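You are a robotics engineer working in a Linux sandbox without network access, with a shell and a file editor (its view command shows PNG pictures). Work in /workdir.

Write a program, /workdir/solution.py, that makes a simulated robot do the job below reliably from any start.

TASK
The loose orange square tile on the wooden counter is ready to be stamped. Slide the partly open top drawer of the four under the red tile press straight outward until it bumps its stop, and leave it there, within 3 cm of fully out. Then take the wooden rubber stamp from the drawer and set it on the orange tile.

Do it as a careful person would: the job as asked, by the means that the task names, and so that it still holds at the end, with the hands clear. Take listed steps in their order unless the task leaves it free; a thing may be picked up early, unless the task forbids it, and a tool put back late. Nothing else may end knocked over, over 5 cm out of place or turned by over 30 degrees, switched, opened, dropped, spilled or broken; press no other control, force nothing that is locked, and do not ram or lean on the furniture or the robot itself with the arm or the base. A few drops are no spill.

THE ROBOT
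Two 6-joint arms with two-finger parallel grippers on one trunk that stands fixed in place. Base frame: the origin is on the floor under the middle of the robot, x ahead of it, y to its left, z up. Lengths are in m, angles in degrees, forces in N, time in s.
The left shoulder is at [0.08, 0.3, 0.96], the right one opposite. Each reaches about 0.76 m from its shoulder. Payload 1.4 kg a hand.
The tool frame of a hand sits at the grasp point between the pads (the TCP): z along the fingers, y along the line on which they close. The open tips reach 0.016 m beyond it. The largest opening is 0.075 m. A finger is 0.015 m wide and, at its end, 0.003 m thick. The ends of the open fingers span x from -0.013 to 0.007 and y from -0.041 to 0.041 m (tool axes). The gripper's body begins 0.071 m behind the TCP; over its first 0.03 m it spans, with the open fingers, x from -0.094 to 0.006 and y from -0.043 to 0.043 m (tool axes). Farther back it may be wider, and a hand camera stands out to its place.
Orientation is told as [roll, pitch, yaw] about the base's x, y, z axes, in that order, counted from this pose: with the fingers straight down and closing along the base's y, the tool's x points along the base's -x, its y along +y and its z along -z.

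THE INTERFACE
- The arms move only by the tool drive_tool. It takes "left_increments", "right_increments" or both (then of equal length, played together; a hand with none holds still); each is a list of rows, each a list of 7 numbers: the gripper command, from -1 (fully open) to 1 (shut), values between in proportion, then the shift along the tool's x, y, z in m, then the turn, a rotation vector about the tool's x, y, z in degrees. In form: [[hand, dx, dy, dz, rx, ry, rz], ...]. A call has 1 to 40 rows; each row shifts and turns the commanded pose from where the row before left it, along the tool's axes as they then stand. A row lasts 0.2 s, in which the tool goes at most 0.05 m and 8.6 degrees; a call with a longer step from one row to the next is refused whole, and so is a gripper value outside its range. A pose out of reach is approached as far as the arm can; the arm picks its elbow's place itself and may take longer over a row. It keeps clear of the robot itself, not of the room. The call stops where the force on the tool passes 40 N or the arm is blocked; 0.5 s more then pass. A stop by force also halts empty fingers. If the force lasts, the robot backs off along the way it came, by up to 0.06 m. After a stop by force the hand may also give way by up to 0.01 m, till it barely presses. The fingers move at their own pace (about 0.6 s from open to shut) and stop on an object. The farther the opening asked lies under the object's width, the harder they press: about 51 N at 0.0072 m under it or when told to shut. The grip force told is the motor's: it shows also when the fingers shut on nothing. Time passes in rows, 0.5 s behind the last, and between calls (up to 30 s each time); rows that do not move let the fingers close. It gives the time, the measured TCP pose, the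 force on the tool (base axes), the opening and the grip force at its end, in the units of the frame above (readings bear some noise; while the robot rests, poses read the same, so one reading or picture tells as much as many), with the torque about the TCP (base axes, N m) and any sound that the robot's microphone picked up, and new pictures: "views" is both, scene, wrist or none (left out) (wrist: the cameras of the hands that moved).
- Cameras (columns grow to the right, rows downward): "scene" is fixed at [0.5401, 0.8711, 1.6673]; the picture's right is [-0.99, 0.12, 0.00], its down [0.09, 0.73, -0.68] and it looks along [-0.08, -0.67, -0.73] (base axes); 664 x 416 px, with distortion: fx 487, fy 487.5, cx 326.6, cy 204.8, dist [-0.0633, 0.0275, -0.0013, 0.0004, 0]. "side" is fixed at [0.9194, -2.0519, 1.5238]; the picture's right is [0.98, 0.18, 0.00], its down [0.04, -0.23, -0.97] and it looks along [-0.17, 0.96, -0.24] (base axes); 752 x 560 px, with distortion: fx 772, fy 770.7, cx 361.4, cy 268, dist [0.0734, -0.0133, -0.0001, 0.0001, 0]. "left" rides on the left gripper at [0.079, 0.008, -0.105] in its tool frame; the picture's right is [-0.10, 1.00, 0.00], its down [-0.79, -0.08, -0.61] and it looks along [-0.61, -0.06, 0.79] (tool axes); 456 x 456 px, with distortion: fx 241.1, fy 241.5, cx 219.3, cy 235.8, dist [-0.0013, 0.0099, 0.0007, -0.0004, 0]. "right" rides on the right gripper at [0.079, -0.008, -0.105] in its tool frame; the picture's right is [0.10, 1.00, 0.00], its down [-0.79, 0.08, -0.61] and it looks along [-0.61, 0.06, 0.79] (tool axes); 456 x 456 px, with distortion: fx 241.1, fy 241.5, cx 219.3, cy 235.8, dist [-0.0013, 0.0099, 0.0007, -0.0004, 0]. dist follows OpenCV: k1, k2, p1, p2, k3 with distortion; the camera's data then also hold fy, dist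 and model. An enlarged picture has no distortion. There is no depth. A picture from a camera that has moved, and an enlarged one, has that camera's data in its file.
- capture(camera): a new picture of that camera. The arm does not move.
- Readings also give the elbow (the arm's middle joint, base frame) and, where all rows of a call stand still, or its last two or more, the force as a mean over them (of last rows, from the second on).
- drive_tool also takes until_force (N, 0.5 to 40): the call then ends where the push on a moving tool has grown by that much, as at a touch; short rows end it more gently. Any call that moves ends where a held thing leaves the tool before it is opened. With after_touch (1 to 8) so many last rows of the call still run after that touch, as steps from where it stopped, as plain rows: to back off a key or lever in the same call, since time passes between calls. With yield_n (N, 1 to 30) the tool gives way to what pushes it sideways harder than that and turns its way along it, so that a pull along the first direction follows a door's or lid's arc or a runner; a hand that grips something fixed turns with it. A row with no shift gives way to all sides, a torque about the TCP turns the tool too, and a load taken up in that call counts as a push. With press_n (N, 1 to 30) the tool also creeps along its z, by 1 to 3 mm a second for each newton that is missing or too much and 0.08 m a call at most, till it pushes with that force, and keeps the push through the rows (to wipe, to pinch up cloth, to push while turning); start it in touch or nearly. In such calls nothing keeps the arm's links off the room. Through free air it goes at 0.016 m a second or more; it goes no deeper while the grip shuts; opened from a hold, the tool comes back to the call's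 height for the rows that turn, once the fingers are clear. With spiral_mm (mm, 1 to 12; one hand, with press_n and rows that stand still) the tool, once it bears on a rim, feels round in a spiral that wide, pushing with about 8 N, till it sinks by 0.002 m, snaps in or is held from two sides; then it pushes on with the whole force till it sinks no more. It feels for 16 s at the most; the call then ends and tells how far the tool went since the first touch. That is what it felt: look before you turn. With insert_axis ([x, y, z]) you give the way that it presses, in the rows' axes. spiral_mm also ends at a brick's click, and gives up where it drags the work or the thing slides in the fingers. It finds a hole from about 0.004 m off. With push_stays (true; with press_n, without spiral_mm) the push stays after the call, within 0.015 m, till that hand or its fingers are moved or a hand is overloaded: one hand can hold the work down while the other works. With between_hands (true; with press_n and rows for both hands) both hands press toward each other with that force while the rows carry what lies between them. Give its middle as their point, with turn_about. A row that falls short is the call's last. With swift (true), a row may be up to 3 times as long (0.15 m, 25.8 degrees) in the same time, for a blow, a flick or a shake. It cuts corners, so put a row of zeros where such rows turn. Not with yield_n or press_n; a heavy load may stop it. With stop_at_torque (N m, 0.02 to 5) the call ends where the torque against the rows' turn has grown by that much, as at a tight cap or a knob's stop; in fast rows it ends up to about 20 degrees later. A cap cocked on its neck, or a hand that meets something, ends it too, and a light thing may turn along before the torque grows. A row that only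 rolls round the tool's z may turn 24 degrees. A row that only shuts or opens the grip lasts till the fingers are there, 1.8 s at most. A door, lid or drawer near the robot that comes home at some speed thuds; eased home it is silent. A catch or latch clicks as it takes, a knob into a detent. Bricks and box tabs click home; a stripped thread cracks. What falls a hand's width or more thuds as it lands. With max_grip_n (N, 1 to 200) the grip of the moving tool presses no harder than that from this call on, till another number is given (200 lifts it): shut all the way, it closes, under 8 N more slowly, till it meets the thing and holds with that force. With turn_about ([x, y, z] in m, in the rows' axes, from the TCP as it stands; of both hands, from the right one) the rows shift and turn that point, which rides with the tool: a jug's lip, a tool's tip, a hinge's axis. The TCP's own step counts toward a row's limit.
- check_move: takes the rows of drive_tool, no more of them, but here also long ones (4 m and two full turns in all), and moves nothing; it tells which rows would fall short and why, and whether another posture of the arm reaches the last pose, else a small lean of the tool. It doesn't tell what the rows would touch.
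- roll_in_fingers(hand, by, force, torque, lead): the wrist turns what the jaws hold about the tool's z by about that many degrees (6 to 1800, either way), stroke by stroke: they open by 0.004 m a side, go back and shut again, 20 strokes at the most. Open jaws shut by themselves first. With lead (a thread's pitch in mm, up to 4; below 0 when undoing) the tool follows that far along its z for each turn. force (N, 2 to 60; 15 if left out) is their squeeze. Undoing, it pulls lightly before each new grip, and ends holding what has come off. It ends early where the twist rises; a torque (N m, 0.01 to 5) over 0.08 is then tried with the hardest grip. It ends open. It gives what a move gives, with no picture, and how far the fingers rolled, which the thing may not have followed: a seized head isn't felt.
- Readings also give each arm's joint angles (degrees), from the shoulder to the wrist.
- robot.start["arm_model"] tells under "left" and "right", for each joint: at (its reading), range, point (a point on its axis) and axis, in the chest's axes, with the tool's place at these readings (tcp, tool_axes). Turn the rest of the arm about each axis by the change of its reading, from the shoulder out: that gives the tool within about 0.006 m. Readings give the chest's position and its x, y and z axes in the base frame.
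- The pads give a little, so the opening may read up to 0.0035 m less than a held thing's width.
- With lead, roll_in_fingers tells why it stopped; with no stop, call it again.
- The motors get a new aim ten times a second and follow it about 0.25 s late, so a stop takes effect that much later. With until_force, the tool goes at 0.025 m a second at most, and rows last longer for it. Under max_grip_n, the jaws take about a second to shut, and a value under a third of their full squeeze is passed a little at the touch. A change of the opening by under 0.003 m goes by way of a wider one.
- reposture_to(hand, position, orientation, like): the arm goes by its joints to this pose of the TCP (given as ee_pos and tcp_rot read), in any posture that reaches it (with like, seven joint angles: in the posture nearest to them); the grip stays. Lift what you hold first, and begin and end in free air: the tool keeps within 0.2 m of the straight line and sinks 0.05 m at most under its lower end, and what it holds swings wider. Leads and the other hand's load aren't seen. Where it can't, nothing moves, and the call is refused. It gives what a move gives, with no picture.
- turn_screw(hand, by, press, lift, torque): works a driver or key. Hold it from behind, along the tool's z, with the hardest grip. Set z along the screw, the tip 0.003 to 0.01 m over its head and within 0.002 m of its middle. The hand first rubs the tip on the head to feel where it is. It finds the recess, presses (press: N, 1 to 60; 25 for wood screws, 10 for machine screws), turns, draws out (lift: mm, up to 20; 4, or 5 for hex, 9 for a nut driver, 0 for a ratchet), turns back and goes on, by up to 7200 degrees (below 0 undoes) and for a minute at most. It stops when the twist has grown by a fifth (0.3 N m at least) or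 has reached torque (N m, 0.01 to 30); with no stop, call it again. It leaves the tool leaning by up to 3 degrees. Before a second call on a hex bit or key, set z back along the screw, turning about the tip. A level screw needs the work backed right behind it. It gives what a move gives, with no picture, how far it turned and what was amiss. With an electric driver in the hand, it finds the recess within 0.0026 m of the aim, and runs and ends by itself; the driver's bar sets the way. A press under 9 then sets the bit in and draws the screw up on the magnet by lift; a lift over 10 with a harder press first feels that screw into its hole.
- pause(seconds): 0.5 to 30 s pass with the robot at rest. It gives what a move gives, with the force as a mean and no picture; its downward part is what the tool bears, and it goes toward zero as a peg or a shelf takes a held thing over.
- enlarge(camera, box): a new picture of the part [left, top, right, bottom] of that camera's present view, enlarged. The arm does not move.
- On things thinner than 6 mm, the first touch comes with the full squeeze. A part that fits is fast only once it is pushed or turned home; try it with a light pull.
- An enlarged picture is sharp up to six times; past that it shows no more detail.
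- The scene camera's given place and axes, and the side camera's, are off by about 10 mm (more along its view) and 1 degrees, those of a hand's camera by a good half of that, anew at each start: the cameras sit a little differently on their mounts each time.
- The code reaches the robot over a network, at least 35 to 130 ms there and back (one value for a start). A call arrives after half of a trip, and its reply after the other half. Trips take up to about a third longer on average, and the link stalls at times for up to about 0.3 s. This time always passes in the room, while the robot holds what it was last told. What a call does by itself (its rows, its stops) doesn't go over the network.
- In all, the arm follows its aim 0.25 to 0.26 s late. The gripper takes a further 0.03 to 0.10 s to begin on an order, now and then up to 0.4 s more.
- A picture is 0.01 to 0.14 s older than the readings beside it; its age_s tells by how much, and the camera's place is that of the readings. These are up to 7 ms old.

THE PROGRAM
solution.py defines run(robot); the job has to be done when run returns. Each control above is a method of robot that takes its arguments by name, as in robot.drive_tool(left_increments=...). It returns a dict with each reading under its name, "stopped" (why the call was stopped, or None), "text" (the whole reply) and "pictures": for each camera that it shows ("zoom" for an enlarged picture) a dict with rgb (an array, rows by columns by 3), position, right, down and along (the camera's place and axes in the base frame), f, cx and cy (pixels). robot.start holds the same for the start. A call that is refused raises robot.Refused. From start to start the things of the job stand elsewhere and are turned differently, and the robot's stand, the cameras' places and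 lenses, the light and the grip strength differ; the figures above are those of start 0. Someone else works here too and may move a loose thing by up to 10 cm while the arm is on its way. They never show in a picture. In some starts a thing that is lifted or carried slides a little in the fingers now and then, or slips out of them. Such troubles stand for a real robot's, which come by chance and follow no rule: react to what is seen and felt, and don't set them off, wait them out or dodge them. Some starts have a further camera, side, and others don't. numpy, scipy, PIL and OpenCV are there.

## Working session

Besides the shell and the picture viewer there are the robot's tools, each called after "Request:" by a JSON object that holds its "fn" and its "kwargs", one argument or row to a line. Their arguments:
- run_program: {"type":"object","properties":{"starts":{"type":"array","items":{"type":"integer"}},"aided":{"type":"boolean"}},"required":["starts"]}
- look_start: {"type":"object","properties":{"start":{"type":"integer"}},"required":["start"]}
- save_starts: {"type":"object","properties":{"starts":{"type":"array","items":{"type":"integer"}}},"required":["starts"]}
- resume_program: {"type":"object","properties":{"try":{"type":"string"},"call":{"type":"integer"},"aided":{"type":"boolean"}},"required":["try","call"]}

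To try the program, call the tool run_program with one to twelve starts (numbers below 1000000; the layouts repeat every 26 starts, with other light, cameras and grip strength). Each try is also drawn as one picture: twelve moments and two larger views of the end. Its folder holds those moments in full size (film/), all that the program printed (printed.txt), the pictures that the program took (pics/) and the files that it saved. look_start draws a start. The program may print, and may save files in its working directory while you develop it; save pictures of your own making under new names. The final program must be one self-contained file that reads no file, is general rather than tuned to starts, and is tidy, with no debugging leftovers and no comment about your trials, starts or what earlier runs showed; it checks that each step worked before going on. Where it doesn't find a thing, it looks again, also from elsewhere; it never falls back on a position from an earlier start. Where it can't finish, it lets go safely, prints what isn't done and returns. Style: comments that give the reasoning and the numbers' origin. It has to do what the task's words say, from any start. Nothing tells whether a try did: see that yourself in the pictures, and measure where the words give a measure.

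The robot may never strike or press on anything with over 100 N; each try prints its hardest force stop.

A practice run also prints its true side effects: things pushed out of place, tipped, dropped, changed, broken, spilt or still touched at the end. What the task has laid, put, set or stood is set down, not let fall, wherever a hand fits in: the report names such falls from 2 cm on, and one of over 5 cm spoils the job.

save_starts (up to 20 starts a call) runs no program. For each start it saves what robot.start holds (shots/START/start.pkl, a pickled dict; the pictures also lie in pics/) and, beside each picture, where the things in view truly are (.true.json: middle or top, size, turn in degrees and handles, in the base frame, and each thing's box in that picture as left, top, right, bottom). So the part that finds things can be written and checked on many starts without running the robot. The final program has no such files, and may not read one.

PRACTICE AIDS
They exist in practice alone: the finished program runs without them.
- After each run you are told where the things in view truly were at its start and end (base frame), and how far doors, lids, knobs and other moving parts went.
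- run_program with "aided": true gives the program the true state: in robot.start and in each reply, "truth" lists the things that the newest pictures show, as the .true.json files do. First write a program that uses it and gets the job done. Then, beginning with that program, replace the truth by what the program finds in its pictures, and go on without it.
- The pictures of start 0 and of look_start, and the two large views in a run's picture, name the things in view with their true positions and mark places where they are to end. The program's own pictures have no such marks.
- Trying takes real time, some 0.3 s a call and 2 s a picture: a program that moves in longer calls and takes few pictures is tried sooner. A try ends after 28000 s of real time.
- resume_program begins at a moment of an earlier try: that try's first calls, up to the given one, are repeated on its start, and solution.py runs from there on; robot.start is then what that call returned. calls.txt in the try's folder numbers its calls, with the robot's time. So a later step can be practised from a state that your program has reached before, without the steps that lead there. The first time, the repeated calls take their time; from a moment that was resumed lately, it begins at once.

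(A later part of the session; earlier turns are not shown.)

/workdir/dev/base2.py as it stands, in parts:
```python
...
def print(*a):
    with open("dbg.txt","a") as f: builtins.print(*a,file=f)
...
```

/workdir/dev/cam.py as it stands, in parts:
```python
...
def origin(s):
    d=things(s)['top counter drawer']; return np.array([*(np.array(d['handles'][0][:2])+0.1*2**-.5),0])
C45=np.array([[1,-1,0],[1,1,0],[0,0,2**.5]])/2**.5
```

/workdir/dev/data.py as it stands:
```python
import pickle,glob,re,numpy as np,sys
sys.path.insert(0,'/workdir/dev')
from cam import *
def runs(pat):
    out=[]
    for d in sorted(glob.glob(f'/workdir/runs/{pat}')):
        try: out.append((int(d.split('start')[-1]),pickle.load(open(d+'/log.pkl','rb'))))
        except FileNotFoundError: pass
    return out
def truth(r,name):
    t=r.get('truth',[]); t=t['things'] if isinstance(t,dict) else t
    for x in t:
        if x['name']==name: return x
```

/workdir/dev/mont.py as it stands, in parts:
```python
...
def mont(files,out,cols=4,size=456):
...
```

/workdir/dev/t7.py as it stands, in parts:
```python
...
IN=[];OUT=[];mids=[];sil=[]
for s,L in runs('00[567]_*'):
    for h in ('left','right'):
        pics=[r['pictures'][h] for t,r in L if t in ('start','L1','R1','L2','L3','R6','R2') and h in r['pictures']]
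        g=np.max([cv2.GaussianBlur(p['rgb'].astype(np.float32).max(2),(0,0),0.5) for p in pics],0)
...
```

View /workdir/dev/v.png

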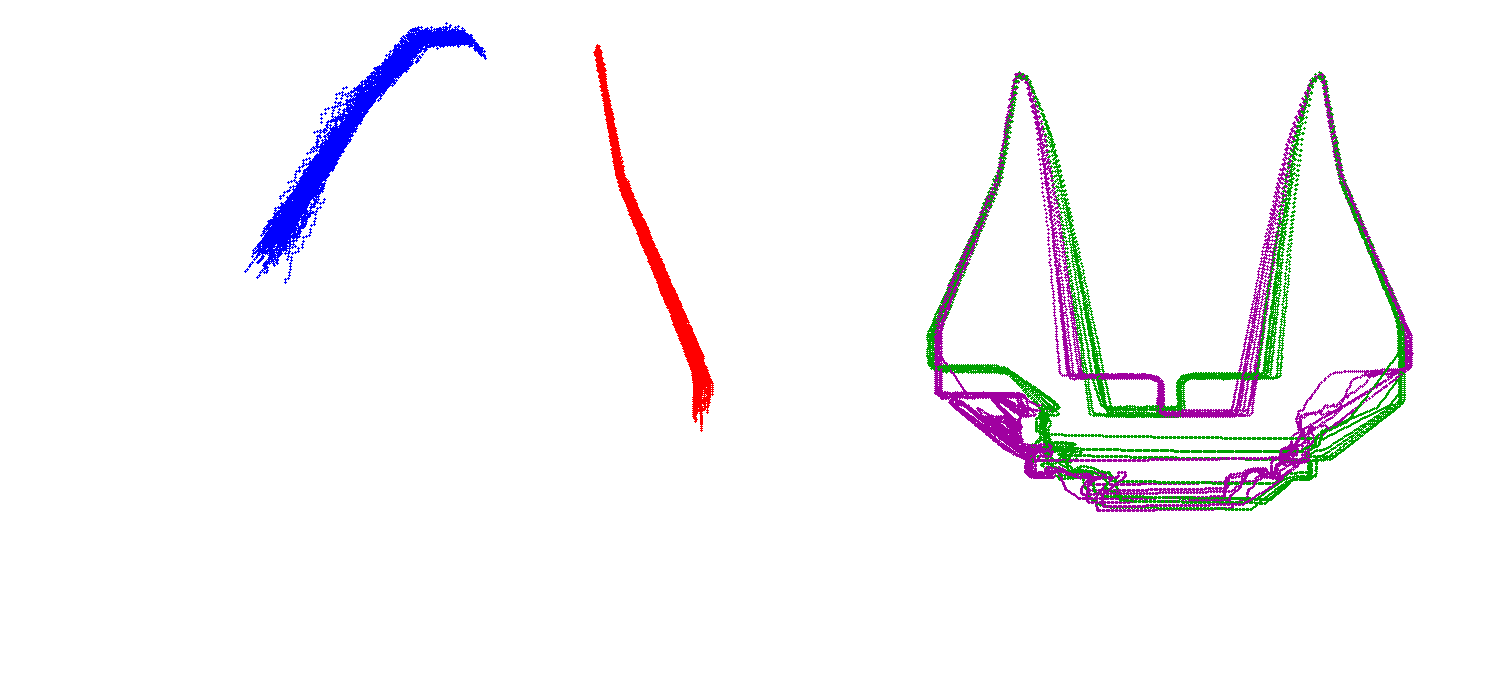

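```bash
cd /workdir; cat > dev/p1.py <<'E'
import numpy as np, cv2
from scipy.spatial.transform import Rotation
from scipy.ndimage import map_coordinates
from scipy.optimize import minimize
UP=np.array([0,0,1.])
def turn(v): return cv2.Rodrigues(np.array(v,float))[0]
def turn_of(R): return Rotation.from_matrix(R).as_rotvec()
def about_z(a): return turn([0,0,a])
def tool_axes(rpy): return Rotation.from_euler('xyz',rpy,degrees=True).as_matrix()@np.diag([-1.,1,-1])
def unit(v): return v/np.linalg.norm(v,axis=-1,keepdims=True)
def grid(*axes): return np.stack(np.meshgrid(*axes,indexing='ij'),-1).reshape(-1,len(axes))
def sample(img,uv): return map_coordinates(img,[uv[...,1],uv[...,0]],order=1,mode='nearest')
PAD=np.array([(-0.04,0,-0.0284),(-0.03,0,-0.0163),(-0.018,0,0.0024),(-0.011,0,0.0104),(-0.004,0,0.016)])
BACK=np.array([(0.005,0.0015,0.016),(0.006,0.0028,0.01),(0.006,0.0063,-0.01),(0.006,0.0142,-0.03)])
class View:
    def __init__(s,pic,reply=None,hand=None):
        s.K=np.array([[pic['f'],0,pic['cx']],[0,pic.get('fy',pic['f']),pic['cy']],[0,0,1.]])
        s.rgb=cv2.undistort(np.ascontiguousarray(pic['rgb']),s.K,np.array(pic.get('dist',np.zeros(5)),float))
        s.R=Rotation.from_matrix(np.c_[pic['right'],pic['down'],pic['along']]).as_matrix(); s.c=np.array(pic['position'],float)
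        s.free=np.ones(s.rgb.shape[:2],bool)
        if hand:
            s.tcp=np.array(reply[hand+'_ee_pos']); s.tool=tool_axes(reply[hand+'_tcp_rot']); s.half=reply[hand+'_width']/2
            s.mR=s.tool.T@s.R; s.mt=s.tool.T@(s.c-s.tcp)
    def pix(s,Y): return Y[...,:2]/np.maximum(Y[...,2:],1e-3)*s.K[[0,1],[0,1]]+s.K[:2,2]
    def rays(s,uv):
        uv=np.asarray(uv,float); return unit(np.concatenate([(uv-s.K[:2,2])/s.K[[0,1],[0,1]],np.ones(uv.shape[:-1]+(1,))],-1))
    def set_mount(s,t):
        s.mt=t; m=np.zeros(s.free.shape,np.uint8)
        parts=[grid([-0.09,0.008],[-0.05,0.05],[-0.055,-0.09])]
        for sg in (-1,1):
            F=np.vstack([PAD,BACK,grid([-0.06,0.008],[0,0.023],[-0.05,-0.068])]); parts.append((F+[0,s.half,0])*[1,sg,1])
        for P in parts: cv2.fillConvexPoly(m,cv2.convexHull(np.clip(s.pix((P-t)@s.mR),-3000,3000).astype(np.int32)),1)
        m[int(s.pix((np.array([0.008,0,-0.072])-t)@s.mR)[1]):]=1
        s.free=cv2.dilate(m,np.ones((7,7),np.uint8))==0
def find_mount(views):
    v=views[0]; g=np.max([cv2.GaussianBlur(w.rgb.max(2).astype(np.float32),(0,0),0.7) for w in views],0)
    h,w=g.shape; dark=np.percentile(g[h//3:2*h//3],5); g=np.clip((g-dark)/100,0,1)
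    line=np.vstack([PAD,BACK]); k=np.linspace(0,len(line)-1,33); line=np.c_[[np.interp(k,range(len(line)),c) for c in line.T]].T
    P=np.stack([(line+[0,v.half,0])*[1,sg,1] for sg in (-1,1)])
    def contrast(t):
        uv=v.pix((P-np.atleast_2d(t)[:,None,None])@v.mR); d=unit(np.gradient(uv,axis=2)); n=d[...,::-1]*[1,-1]*np.array([-1,1])[:,None,None]
        return (sample(g,uv+1.5*n)-sample(g,uv-1.5*n)).mean((1,2))
    T=v.mt+grid(np.arange(-0.02,0.021,0.002),np.arange(-0.016,0.017,0.001),np.arange(-0.026,0.027,0.002)); t=T[contrast(T).argmax()]
    r=minimize(lambda t:-contrast(t)[0],t,method='Nelder-Mead',options=dict(initial_simplex=t+0.001*np.eye(4,3),xatol=1e-4))
    return r.x,-r.fun
def segments(v):
    out=[]
    for ch in (cv2.cvtColor(v.rgb,cv2.COLOR_RGB2GRAY),v.rgb[...,2]):
        g=cv2.resize(np.ascontiguousarray(ch),None,fx=2,fy=2,interpolation=cv2.INTER_CUBIC)
        S=cv2.createLineSegmentDetector(cv2.LSD_REFINE_STD,0.6,0.6,1.0).detect(g)[0]
        if S is not None: out.append((S.reshape(-1,2,2)+0.5)/2-0.5)
    S=np.vstack(out); ln=np.linalg.norm(S[:,0]-S[:,1],axis=1)
    t=np.linspace(0.1,0.9,5)[None,:,None]; ok=sample(v.free.astype(np.float32),S[:,:1]*t+S[:,1:]*(1-t)).mean(1)>0.7
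    h,w=v.free.shape; ok&=~((np.abs(S-[w/2,h/2])>[w/2-4,h/2-4]).all(1).any(1))
    return S[ok&(ln>14)]
def room_rotation(v,Rs):
    """Rs candidate camera->furniture rotations"""
    S=segments(v); r=v.rays(S); n=unit(np.cross(r[:,0],r[:,1])); ln=np.linalg.norm(S[:,0]-S[:,1],axis=1); mid=unit(r.sum(1))
    def off(R):
        return (R@n.T)/np.sqrt(np.maximum(1-(R@mid.T)**2,0.05))
    sc=np.concatenate([np.exp(-0.5*(np.abs(off(c)).min(1)/0.025)**2)@ln for c in np.array_split(Rs,len(Rs)//2000+1)])
    R=Rs[sc.argmax()]
    for sig in (0.03,0.02,0.015,0.01,0.01,0.007,0.007,0.007):
        e=off(R); k=np.abs(e).argmin(0); i=np.arange(len(k)); N=n@R.T
        w=ln**2*np.exp(-0.5*(e[k,i]/(sig+0.25/ln))**2)
        J=np.cross(N,np.eye(3)[k]); R=turn(-np.linalg.solve((J.T*w)@J+50*np.eye(3),(J.T*w)@N[i,k]))@R
    e=np.abs(off(R)); return R,S,np.where(e.min(0)<0.02+0.5/ln,e.argmin(0),-1)
E
cat > dev/t8.py <<'E'
import sys; sys.path.insert(0,'/workdir/dev')
from data import *; from p1 import *; from mont import mont
import time
np.set_printoptions(precision=4,suppress=True,linewidth=200)
ALL=[];ims=[]
a=np.radians(np.arange(-8,8.1,1.6)); dR=Rotation.from_rotvec(grid(a,a,a)).as_matrix()
for s,L in runs('00[567]_*'):
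    o=origin(s); line=f'{s:2d} '
    for h in ('left','right'):
        V={t:View(r['pictures'][h],r,h) for t,r in L if t in ('start','L1','R1','L2','L3','R6','R2','R3') and h in r['pictures']}
        t0=time.time(); t,sc=find_mount([V['start'],V[h[0].upper()+'1']]); line+=f'{(t-V["start"].mt)*1000}'.replace(' ','')[:0]+f'{np.round((t-V["start"].mt)*1000).astype(int)} {sc:.2f} '
        for tag,v in V.items():
            v.set_mount(t); R,S,k=room_rotation(v,dR@C45.T@v.R); E=np.degrees(turn_of(C45@R@v.R.T))
            v.Rf=R; v.cf=C45.T@(v.tcp-o)+R@v.mR.T@v.mt; v.s=s; v.tag=tag; v.hand=h; v.r=dict(L)[tag]; ALL.append(v)
            if tag!='start': line+=f'{tag}({E[0]:.1f},{E[1]:.1f},{E[2]:.1f}) '
            if s==11:
                im=v.rgb[:,:,::-1].copy(); im[~v.free]//=3
                for (p,q),kk in zip(S,k): cv2.line(im,tuple(p.astype(int)),tuple(q.astype(int)),[(0,0,255),(0,255,0),(255,0,0),(0,0,0)][kk],1)
                ims.append(im)
    print(line)
for v in ALL: v.r={k:x for k,x in v.r.items() if k!='pictures'}
pickle.dump(ALL,open('dev/views.pkl','wb')); mont(ims[1:4]+ims[5:],'dev/v.png',4,456)
E
time python3 dev/t8.py
```

```text
 0 [-1  4 -1] 0.77 L1(-0.2,4.4,-1.6) L2(0.8,4.2,-1.7) L3(2.8,4.3,-1.7) [-1  1  1] 0.80 R1(-2.6,-1.6,1.6) R2(-2.8,-2.3,1.2) R3(-2.8,-2.3,1.2) R6(-2.2,-1.3,2.0) 
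25 [-7  0 10] 0.80 L1(2.1,0.3,-1.3) L2(2.0,-0.2,-1.5) L3(2.3,-0.1,-1.6) [-5 -1  2] 0.81 R1(0.7,3.0,1.9) R2(-1.7,3.0,2.2) R3(-2.0,3.0,2.3) R6(2.8,1.8,1.6) 
 1 [-4  1  3] 0.70 L1(-1.4,-4.4,1.9) L2(-2.4,-3.8,1.9) L3(-3.5,-3.8,1.7) [ 2  2 -5] 0.81 R1(3.0,2.3,-1.1) R2(2.1,2.9,-0.1) R3(1.8,3.0,-0.1) R6(4.3,1.0,-1.8) 
10 [ 5 -3 -5] 0.79 L1(1.0,1.8,-2.6) L2(2.0,1.6,-2.6) L3(2.9,2.0,-2.4) [-3  0 -1] 0.84 R1(-1.2,-4.2,-0.4) R2(-1.4,-4.4,-1.1) R3(-1.0,-4.4,-1.5) R6(-2.6,-3.6,0.1) 
11 [ 0 -3 -1] 0.70 L1(-1.4,0.5,-1.5) L2(-1.3,0.9,-1.3) L3(-0.9,1.7,-1.3) [-2  6 10] 0.78 R1(0.5,-0.8,1.0) R2(0.3,-1.2,1.3) R3(0.1,-1.0,1.4) R6(0.9,-1.4,0.9) 
12 [-1 -4 15] 0.78 L1(0.6,-2.6,1.0) L2(-0.1,-2.4,0.7) L3(-0.6,-2.3,0.6) [ 2  1 -3] 0.81 R1(1.1,-0.9,-0.1) R2(1.0,-1.1,1.1) R3(1.0,-0.9,0.9) R6(1.0,-1.6,-0.2) 
13 [-1  4 -3] 0.79 L1(-2.4,0.9,0.5) L2(-1.7,1.6,0.5) L3(-1.0,1.4,0.4) [ 1  6 -4] 0.80 R1(1.6,2.2,-2.9) R2(1.7,3.2,-2.0) R3(1.6,3.2,-1.9) R6(2.1,1.9,-3.0) 
14 [-11  -3  13] 0.74 L1(1.5,2.3,-2.0) L2(1.5,2.0,-2.1) L3(2.6,2.1,-2.1) [ 7 -4 -1] 0.79 R1(1.8,0.6,-0.5) R2(1.3,0.8,0.4) R3(1.1,0.9,0.5) R6(2.4,-0.2,-0.5) 
15 [ 1  2 12] 0.75 L1(-0.0,-0.6,1.4) L2(0.2,-0.7,1.3) L3(0.5,-1.0,1.2) [ 1  8 -2] 0.77 R1(1.6,0.6,-0.2) R2(1.3,-0.3,0.5) R3(1.2,-0.2,0.5) R6(1.9,0.0,-0.4) 
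17 [ 9 -1 -9] 0.64 L1(-1.9,-2.3,-1.2) L2(-2.5,-1.9,-1.0) L3(-2.5,-0.5,-1.2) [-9 -5  2] 0.82 R1(-2.1,-0.6,0.4) R2(-2.0,-1.2,-0.4) R3(-1.9,-1.2,-0.4) R6(-1.9,-0.1,1.2) 
18 [-5  3  7] 0.72 L1(-0.2,1.6,1.7) L2(0.2,1.7,1.9) L3(0.7,1.4,1.6) [0 1 2] 0.79 R1(1.1,-0.8,1.5) R2(0.3,-1.8,1.0) R3(0.2,-1.7,1.0) R6(1.4,-1.5,1.6) 
19 [-4  4  8] 0.80 L1(-2.9,1.0,4.0) L2(-1.8,1.4,4.0) L3(-1.3,0.8,4.1) [-1 -4  8] 0.83 R1(-0.6,1.8,-1.4) R2(-0.0,2.1,-0.1) R3(-0.1,2.0,-0.4) R6(0.2,1.6,-1.3) 
 3 [-2  5  0] 0.70 L1(3.3,-3.7,-2.5) L2(2.3,-4.1,-2.8) L3(1.9,-3.5,-2.7) [-5  2  1] 0.74 R1(-0.4,-4.9,2.7) R2(-0.8,-5.5,3.1) R3(-0.7,-5.4,3.1) R6(-1.5,-5.5,2.7) 
 4 [-2 -2  0] 0.76 L1(0.3,4.4,2.3) L2(2.3,3.9,1.9) L3(3.3,2.8,1.8) [-7 -1  2] 0.80 R1(2.8,0.1,-2.5) R2(2.0,1.4,-1.3) R3(1.9,1.5,-1.2) R6(3.0,-0.8,-2.7) 
20 [  9  -3 -11] 0.73 L1(-0.0,2.9,2.0) L2(1.1,2.7,2.0) L3(2.1,2.2,1.8) [-9 -3 11] 0.78 R1(-1.6,1.3,1.7) R2(-2.3,0.2,0.7) R3(-2.5,0.1,0.7) R6(-0.3,1.4,1.9) 
22 [-5 -1 12] 0.71 L1(-0.5,-0.8,-1.0) L2(-0.8,-0.3,-1.1) L3(-0.9,0.7,-1.2) [-5  2  6] 0.81 R1(-5.0,-0.2,-0.6) R2(-4.0,-0.8,-2.9) R3(-3.9,-0.9,-3.0) R6(-4.6,1.6,0.4) 
23 [-1  4  9] 0.75 L1(-0.1,-1.2,3.2) L2(-0.2,-1.7,2.9) L3(-0.4,-2.8,2.7) [-6  2  8] 0.80 R1(-1.6,-3.5,3.9) R2(-2.4,-4.9,3.2) R3(-2.2,-5.0,2.9) R6(-1.7,-3.8,4.1) 
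 8 [-4  7  6] 0.77 L1(1.0,2.9,-0.6) L2(2.0,2.7,-0.7) L3(3.0,2.5,-0.7) [-3  3  4] 0.81 R1(-2.7,-0.9,3.2) R2(-3.5,-2.0,2.0) R3(-3.5,-2.1,2.0) R6(-1.8,-0.7,3.7) 
real	0m17.041s
user	0m25.472s
sys	0m1.084s
```

View /workdir/dev/v.png

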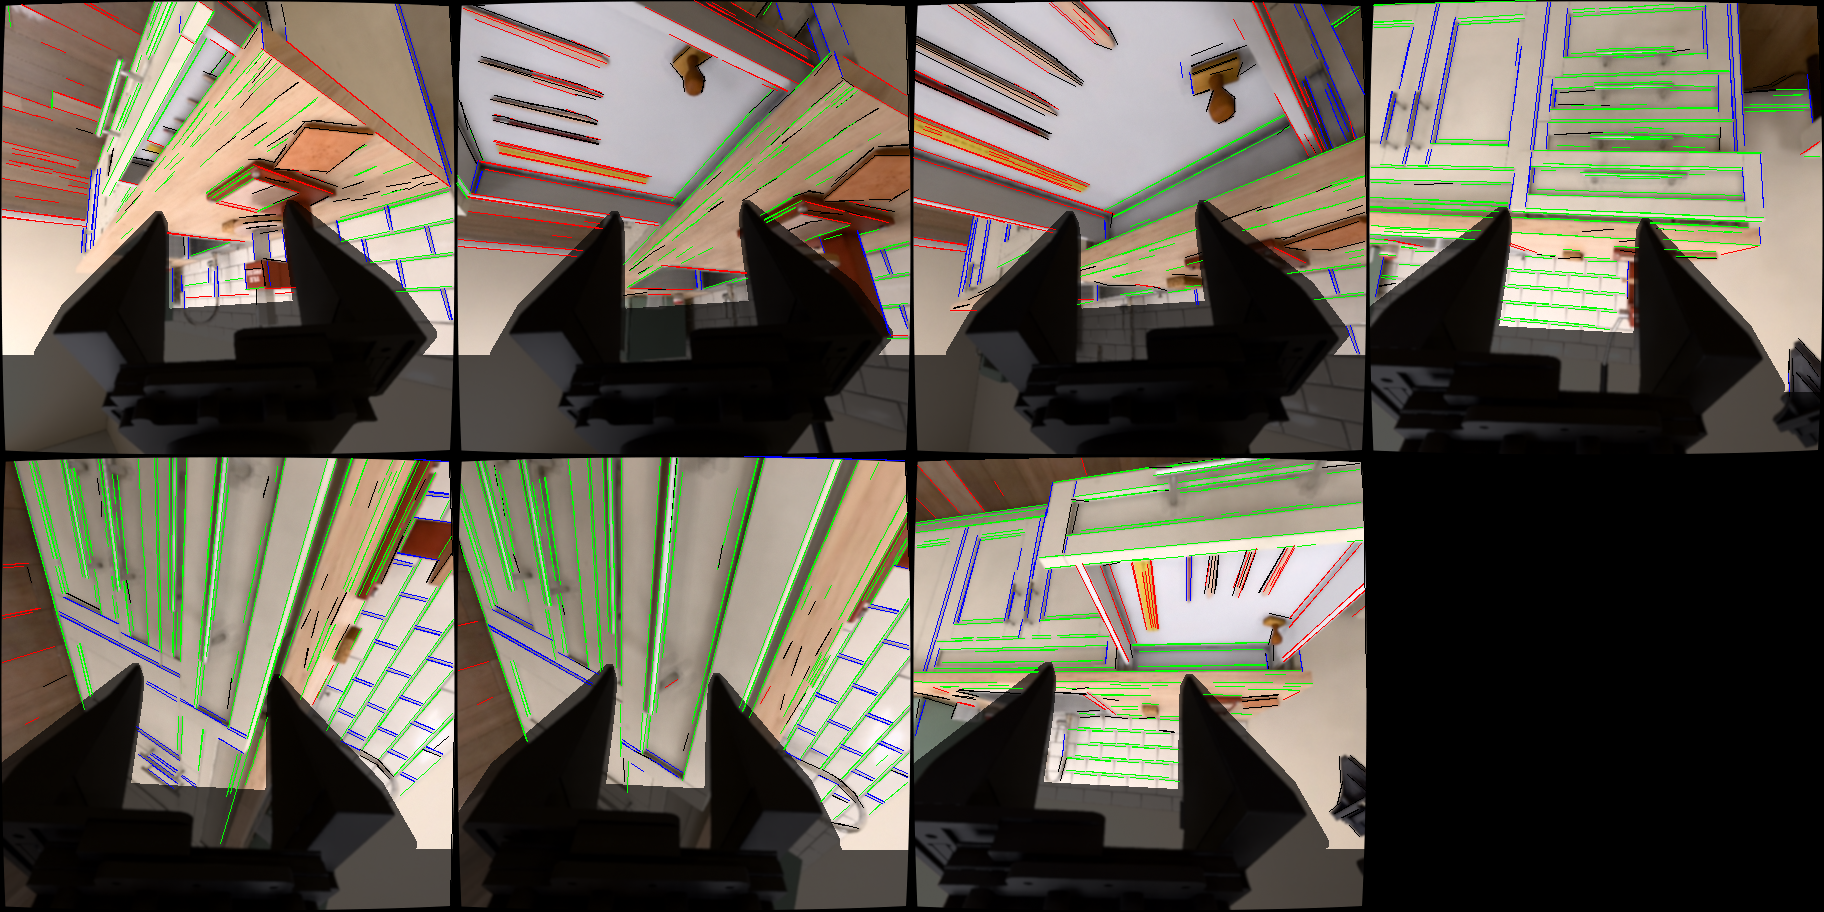

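```bash
cd /workdir; cat > dev/t9.py <<'E'
import sys,pickle; sys.path.insert(0,'/workdir/dev')
from p1 import *; from mont import mont
ALL=pickle.load(open('dev/views.pkl','rb'))
def ortho(tags,plane,val,ra,rb,N=660):
    a=np.linspace(*ra,N); b=np.linspace(*rb,N); res=abs(a[1]-a[0])
    A,B=np.meshgrid(a,b); V=np.full_like(A,val)
    X={'u':np.stack([V,A,B],-1),'z':np.stack([B,A,V],-1),'v':np.stack([A,V,B],-1)}[plane]
    S=0;W=1e-6
    for v in ALL:
        if v.tag not in tags: continue
        Y=(X-v.cf)@v.Rf; uv=v.pix(Y).astype(np.float32)
        w=cv2.remap(v.free.astype(np.float32),uv[...,0],uv[...,1],cv2.INTER_LINEAR)*(Y[...,2]>0.02)
        S=S+w[...,None]*cv2.remap(v.rgb[:,:,::-1].copy(),uv[...,0],uv[...,1],cv2.INTER_CUBIC); W=W+w
    im=(S/W[...,None]).astype(np.uint8).copy()
    for t in np.arange(-2,2,0.05):
        i=np.argmin(abs(a-t))
        if abs(a[i]-t)<res: cv2.line(im,(i,0),(i,12),(0,0,255),1); cv2.putText(im,'%d'%round(t*100),(i-8,24),0,0.35,(255,0,0),1)
        i=np.argmin(abs(b-t))
        if abs(b[i]-t)<res: cv2.line(im,(0,i),(12,i),(0,0,255),1); cv2.putText(im,'%d'%round(t*100),(14,i+4),0,0.35,(255,0,0),1)
    return im
mont([ortho(['R1'],'u',0.03,(0.35,-0.85),(1.2,0)),ortho(['R1'],'u',-0.07,(0.33,-0.33),(1.06,0.4)),ortho(['L1'],'z',0.91,(0.4,-0.26),(0.5,-0.16)),
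 ortho(['L2'],'z',0.759,(0.33,-0.33),(0.16,-0.5)),ortho(['R6'],'z',0.84,(0.33,-0.33),(0.16,-0.5)),ortho(['L1'],'v',0.085,(0.5,-0.16),(1.36,0.7))],'dev/v.png',3,660)
E
python3 dev/t9.py
```

```text
(no output)
```

View /workdir/dev/v.png

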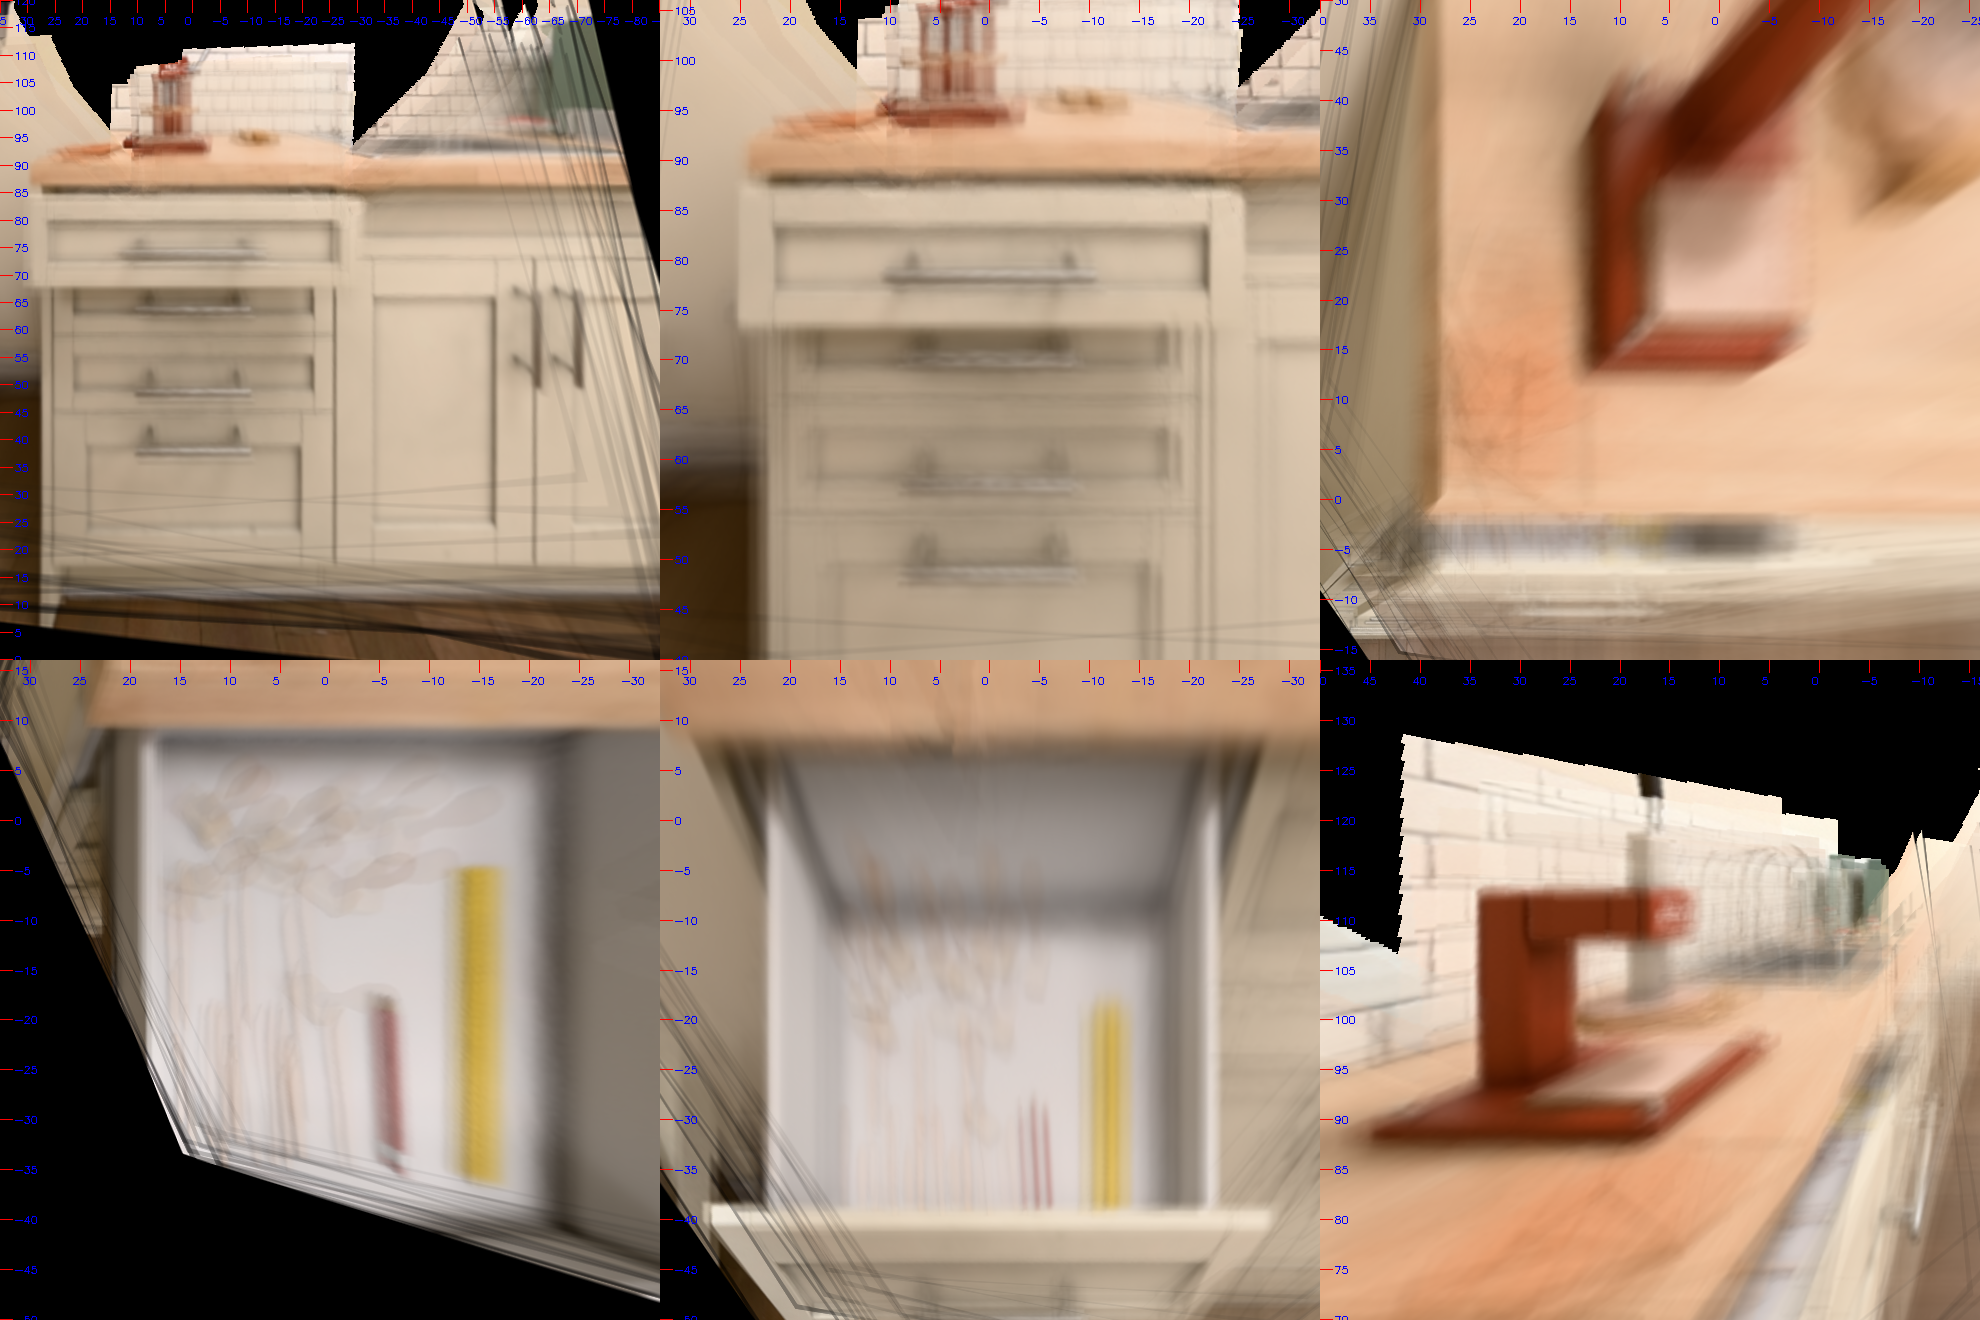

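```bash
cd /workdir; cat >> dev/p1.py <<'E'
M=dict(uf=0.042,ub=0.062,hw=0.257,zt=0.866,z1=0.732,z2=0.592,z3=0.452,z4=0.177,rw=0.218,r1a=0.767,r1b=0.83,r3a=0.487,r3b=0.553,r4w=0.192,r4a=0.235,r4b=0.39,
 dv=-0.63,da=-0.33,db=-0.555,dza=0.24,dzb=0.66,hl=0.104,h2=0.657,h3=0.518,h4=0.41,uc=-0.008,vl=0.282,zb=0.872,ve=0.277,
 pu0=0.12,pu1=0.365,pv0=-0.03,pv1=0.132,pz=0.928,hu0=0.17,hu1=0.34,hv0=0.025,hv1=0.08,hz0=1.08,hz1=1.13,cu0=0.28,wi=0.218,wo=0.232,wz=0.84,bk=0.555,cb=0.62)
def model(opening,M=M):
    g=type('g',(),M); o=opening; L=[]
    def ln(u,v,z):
        a=[np.broadcast_to(x,2) for x in (u,v,z)]; L.append(np.array(a).T)
    def rect(u,v,z):
        for x in v: ln(u,x,z)
        for x in z: ln(u,v,x)
    def edges(u,v,z):
        for a in u: rect(a,v,z)
        for b in v:
            for c in z: ln(u,b,c)
    S=[((g.uc,g.cb),(-1.5,g.vl),(g.zb,0.91)),((g.uf,g.cb),(-1.5,g.ve),(g.z4,g.z1)),((g.uf,g.cb),(-1.5,-g.hw),(g.z1,g.zb)),((g.ub,g.cb),(g.hw,g.ve),(g.z1,g.zb)),
       ((g.uf-o,g.ub-o),(-g.hw,g.hw),(g.z1,g.zt)),((g.pu0,g.pu1),(g.pv0,g.pv1),(0.91,g.pz)),((g.hu0,g.hu1),(g.hv0,g.hv1),(g.hz0,g.hz1)),((g.cu0,g.hu1),(g.hv0,g.hv1),(g.pz,g.hz0)),
       ((g.ub-o,g.bk-o),(g.wi,g.wo),(0.745,g.wz)),((g.ub-o,g.bk-o),(-g.wo,-g.wi),(0.745,g.wz)),((g.bk-o,g.bk+0.014-o),(-g.wo,g.wo),(0.745,g.wz)),((g.ub-o,g.bk-o),(-g.wo,g.wo),(0.745,0.759))]
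    for z in (g.zb,0.91): ln(g.uc,(-0.7,g.vl),z); ln((g.uc,g.cb),g.vl,z)
    ln(g.uc,g.vl,(g.zb,0.91))
    for v in (g.ve,g.hw,-g.hw-0.002,g.dv): ln(g.uf,v,(g.z4,g.z1))
    for z in (g.z2,g.z3,g.z4): ln(g.uf,(-g.hw,g.hw),z)
    rect(g.uf,(-g.rw,g.rw),(g.r3a,g.r3b)); rect(g.uf,(-g.r4w,g.r4w),(g.r4a,g.r4b)); rect(g.uf,(g.da,g.db),(g.dza,g.dzb))
    for z in (g.h2,g.h3,g.h4): ln(0,(-g.hl,g.hl),z)
    edges(*S[5]); edges(*S[6])
    for u in (g.cu0,g.hu1):
        for v in (g.hv0,g.hv1): ln(u,v,(g.pz,g.hz0))
    n=len(L)
    edges(*S[4]); rect(g.uf-o,(-g.rw,g.rw),(g.r1a,g.r1b)); ln(-o,(-g.hl,g.hl),0.796)
    for v in (g.wi,g.wo,-g.wi,-g.wo): ln((g.ub-o,g.bk-o),v,g.wz)
    for v in (g.wi,-g.wi): ln((g.ub-o,g.bk-o),v,0.759); ln(g.bk-o,v,(0.759,g.wz))
    for z in (0.759,g.wz): ln(g.bk-o,(-g.wi,g.wi),z)
    return np.array(L),np.array(S),n
def hidden(c,X,S):
    d=X-c; d=np.where(np.abs(d)<1e-9,1e-9,d); t=(np.stack([S[...,0]+0.002,S[...,1]-0.002])[:,None]-c)/d[None,:,None]
    a=t.min(0).max(-1); b=t.max(0).min(-1); return ((a<b)&(b>0)&(a<1)).any(1)
def edge_points(v,R,c,opening,M=M,keep=None):
    L,S,n=model(opening,M)
    if keep is None:
        t=np.linspace(0,1,121)[1::2]; X=L[:,:1]+t[:,None]*(L[:,1:]-L[:,:1]); Y=(X-c)@R; uv=v.pix(Y)
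        arc=np.cumsum(np.minimum(np.linalg.norm(np.gradient(uv,axis=1),axis=2),6),1)//6; pick=np.diff(arc,axis=1,prepend=0)>0
        h,w=v.free.shape; pick&=(Y[...,2]>0.03)&(uv>4).all(2)&(uv<[w-5,h-5]).all(2); i,j=np.nonzero(pick)
        ok=(sample(v.free.astype(np.float32),uv[i,j])>0.9)&~hidden(c,X[i,j],S); keep=(i[ok],t[j[ok]])
    i,t=keep; D=L[i,1]-L[i,0]
    return L[i,0]+t[:,None]*D,np.abs(D).argmax(1),keep
def edge_maps(v,R):
    f=cv2.GaussianBlur(np.log(v.rgb.astype(np.float32)+25),(0,0),0.7); gx=cv2.Sobel(f,-1,1,0)/8; gy=cv2.Sobel(f,-1,0,1)/8
    h,w=v.free.shape; xy=grid(np.arange(h),np.arange(w))[:,::-1].reshape(h,w,2); out=[]
    for ax in R:
        vp=v.K@ax; d=unit(vp[:2]-xy*vp[2]+1e-9).astype(np.float32)
        e=np.maximum(np.abs(gy*d[...,:1]-gx*d[...,1:])-1.5*np.abs(gx*d[...,:1]+gy*d[...,1:]),0).max(2)
        out.append(e/(e+0.025)*v.free)
    return np.array(out,np.float32)
def blur(E,s): return np.array([cv2.GaussianBlur(e,(0,0),s) for e in E])
def strength(v,E,X,k,R,c):
    uv=v.pix((X-np.asarray(c)[...,None,:])@R)
    return map_coordinates(E,[np.broadcast_to(k,uv.shape[:-1]),uv[...,1],uv[...,0]],order=1)
def fit_pose(v,E,R,c,opening,M=M,span=0.016):
    X,k,_=edge_points(v,R,c,opening,M); c0=c; sig=0.012
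    if span:
        a=np.arange(-span,span+1e-6,0.004); C=c+grid(a,a,a); sc=strength(v,blur(E,2),X,k,R,C).mean(-1)-0.004*(((C-c0)/sig)**2).sum(1); c=C[sc.argmax()]
    Eb=blur(E,1.2); ctr=X.mean(0)
    def pose(x):
        r=turn(x[3:]*0.004); return r@R,c+x[:3]*0.002
    f=lambda x:-strength(v,Eb,X,k,*pose(x)).mean()+0.002*(((pose(x)[1]-c0)/sig)**2).sum()+0.0005*(x[3:]**2).sum()
    r=minimize(f,np.zeros(6),method='BFGS',options=dict(eps=0.02,maxiter=30,gtol=1e-4))
    return *pose(r.x),strength(v,Eb,X,k,*pose(r.x)).mean(),len(X)
def overlay(v,R,c,opening,M=M,k=1):
    im=cv2.resize(v.rgb[:,:,::-1],None,fx=k,fy=k,interpolation=cv2.INTER_CUBIC); X,ax,_=edge_points(v,R,c,opening,M)
    for p,a in zip((v.pix((X-c)@R)+0.5)*k-0.5,ax): cv2.circle(im,tuple(p.round().astype(int)),1,[(0,0,255),(0,200,0),(255,0,0)][a],-1)
    return im
E
cat > dev/t10.py <<'E'
import sys,pickle; sys.path.insert(0,'/workdir/dev')
from p1 import *; from mont import mont
np.set_printoptions(precision=4,suppress=True,linewidth=200)
ALL=[v for v in pickle.load(open('dev/views.pkl','rb')) if v.tag!='start']
for v in ALL:
    v.free&=cv2.erode((v.rgb.max(2)>0).astype(np.uint8),np.ones((5,5),np.uint8))>0
    v.E=edge_maps(v,v.Rf).astype(np.float16); v.op=0.475 if v.tag in('L2','L3','R6') else 0.1; v.Rn,v.cn=v.Rf,v.cf
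M=dict(M)
for it in range(7):
    sg=[2.5,2,1.5,1.2,1.2,1.2,1.2][it]
    if it:
      for v in ALL: v.Rn,v.cn,v.sc,v.n=fit_pose(v,v.E.astype(np.float32),v.Rf,v.cf,v.op,M)
      print(it,'score',np.mean([v.sc for v in ALL]).round(4),{t:(np.mean([v.cn-v.cf for v in ALL if v.tag==t],0)*1000).round(1).tolist() for t in ('L1','L2','L3','R1','R2','R3','R6')})
    ds=np.arange(-0.012,0.0121,0.0005) if it<3 else np.arange(-0.005,0.0051,0.0005); tot={p:np.zeros(len(ds)) for p in M}
    base={o:model(o,M)[0] for o in (0.1,0.475)}
    dL={p:{o:(model(o,{**M,p:M[p]+1})[0]-base[o]) for o in base} for p in M}
    for v in ALL:
        Eb=blur(v.E.astype(np.float32),sg); X,k,(i,t)=edge_points(v,v.Rn,v.cn,v.op,M)
        for p in M:
            D=dL[p][v.op]; d=D[i,0]+t[:,None]*(D[i,1]-D[i,0]); d[np.arange(len(k)),k]=0; m=np.abs(d).sum(1)>1e-6
            if m.any(): tot[p]+=strength(v,Eb,X[m]+ds[:,None,None]*d[m],k[m],v.Rn,v.cn).sum(-1)
    for p in M:
        if tot[p].max()>0: M[p]=round(M[p]+ds[tot[p].argmax()]*(0.7 if it<3 else 1),4)
print({k:float(x) for k,x in M.items()})
for t in ('L1','L2','L3','R1','R2','R3','R6'):
    V=[v for v in ALL if v.tag==t]; print(t,'std',np.std([v.cn-v.cf for v in V],0),'max',np.abs([v.cn-v.cf for v in V]).max(0),'rot',np.degrees(np.std([turn_of(v.Rn@v.Rf.T) for v in V],0)).round(2),'sc',np.min([v.sc for v in V]).round(3),np.mean([v.sc for v in V]).round(3),np.mean([v.n for v in V]))
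mont([overlay(v,v.Rn,v.cn,v.op,M,2) for v in ALL if v.s==4 and v.tag!='R3'],'dev/v.png',3,660)
for v in ALL: del v.E
pickle.dump((M,ALL),open('dev/views2.pkl','wb'))
E
time python3 dev/t10.py
```

```text
1 score 0.5879 {'L1': [-2.5, -0.6, -3.4], 'L2': [-2.5, 2.6, 1.1], 'L3': [-2.2, -3.0, 0.5], 'R1': [-0.0, 2.3, -1.7], 'R2': [-2.5, 1.1, -0.5], 'R3': [-4.5, 0.1, -0.4], 'R6': [-1.5, 0.8, 2.0]}
2 score 0.607 {'L1': [-2.4, -0.8, -2.9], 'L2': [-2.9, 1.7, 2.3], 'L3': [-2.2, -0.6, 0.8], 'R1': [0.4, 2.4, -2.7], 'R2': [-2.2, 1.3, -1.6], 'R3': [-4.3, 0.3, -0.3], 'R6': [-0.8, 1.7, 1.1]}
3 score 0.618 {'L1': [-2.4, -0.9, -2.6], 'L2': [-2.4, 1.8, 1.9], 'L3': [-2.6, 0.2, 1.1], 'R1': [0.7, 2.2, -2.3], 'R2': [-2.5, 1.3, -1.4], 'R3': [-4.1, 0.4, -0.7], 'R6': [-0.7, 1.9, 0.6]}
4 score 0.6214 {'L1': [-2.7, -0.4, -2.3], 'L2': [-1.1, 2.2, 1.7], 'L3': [-2.5, 0.5, 1.3], 'R1': [0.5, 2.1, -2.1], 'R2': [-2.8, 0.7, -1.2], 'R3': [-4.1, 0.2, -0.6], 'R6': [-0.9, 1.7, 0.2]}
5 score 0.6213 {'L1': [-2.6, -0.1, -1.5], 'L2': [-0.9, 2.2, 1.9], 'L3': [-2.1, 0.7, 1.6], 'R1': [0.2, 2.1, -1.7], 'R2': [-2.8, 0.7, -1.1], 'R3': [-4.1, 0.2, -0.6], 'R6': [-0.9, 1.7, 0.2]}
6 score 0.6212 {'L1': [-2.7, 0.1, -1.3], 'L2': [-1.3, 2.2, 2.2], 'L3': [-2.6, 0.4, 1.9], 'R1': [-0.1, 2.0, -1.6], 'R2': [-2.9, 0.7, -1.1], 'R3': [-4.2, 0.1, -0.5], 'R6': [-1.0, 1.7, 0.0]}
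{'uf': 0.0393, 'ub': 0.0566, 'hw': 0.258, 'zt': 0.867, 'z1': 0.7278, 'z2': 0.5835, 'z3': 0.4471, 'z4': 0.1621, 'rw': 0.2217, 'r1a': 0.7662, 'r1b': 0.8305, 'r3a': 0.4817, 'r3b': 0.5468, 'r4w': 0.1977, 'r4a': 0.2291, 'r4b': 0.3706, 'dv': -0.631, 'da': -0.3312, 'db': -0.5581, 'dza': 0.2384, 'dzb': 0.6564, 'hl': 0.104, 'h2': 0.6531, 'h3': 0.5104, 'h4': 0.4103, 'uc': -0.0016, 'vl': 0.2802, 'zb': 0.8712, 've': 0.2786, 'pu0': 0.1234, 'pu1': 0.3798, 'pv0': -0.0355, 'pv1': 0.1318, 'pz': 0.925, 'hu0': 0.1726, 'hu1': 0.3432, 'hv0': 0.0271, 'hv1': 0.08, 'hz0': 1.0779, 'hz1': 1.1288, 'cu0': 0.3028, 'wi': 0.2269, 'wo': 0.2268, 'wz': 0.8367, 'bk': 0.5404, 'cb': 0.62}
L1 std [0.001  0.0015 0.0061] max [0.0041 0.0036 0.0121] rot [0.07 0.18 0.06] sc 0.463 0.533 486.27777777777777
L2 std [0.0029 0.0018 0.0055] max [0.0075 0.0066 0.0119] rot [0.13 0.1  0.07] sc 0.612 0.644 331.5
L3 std [0.0039 0.0023 0.0047] max [0.0095 0.0063 0.011 ] rot [0.15 0.12 0.17] sc 0.615 0.655 276.77777777777777
R1 std [0.0014 0.0021 0.0049] max [0.0026 0.0049 0.0101] rot [0.04 0.09 0.06] sc 0.584 0.613 750.3888888888889
R2 std [0.0042 0.004  0.0066] max [0.0115 0.0086 0.0151] rot [0.06 0.16 0.06] sc 0.592 0.651 697.8333333333334
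R3 std [0.0049 0.0032 0.0071] max [0.0133 0.0074 0.0153] rot [0.04 0.07 0.08] sc 0.572 0.643 517.1111111111111
R6 std [0.0019 0.0018 0.0037] max [0.0045 0.0048 0.0079] rot [0.06 0.06 0.07] sc 0.575 0.609 520.3888888888889
real	1m19.711s
user	1m17.690s
sys	0m2.063s
```

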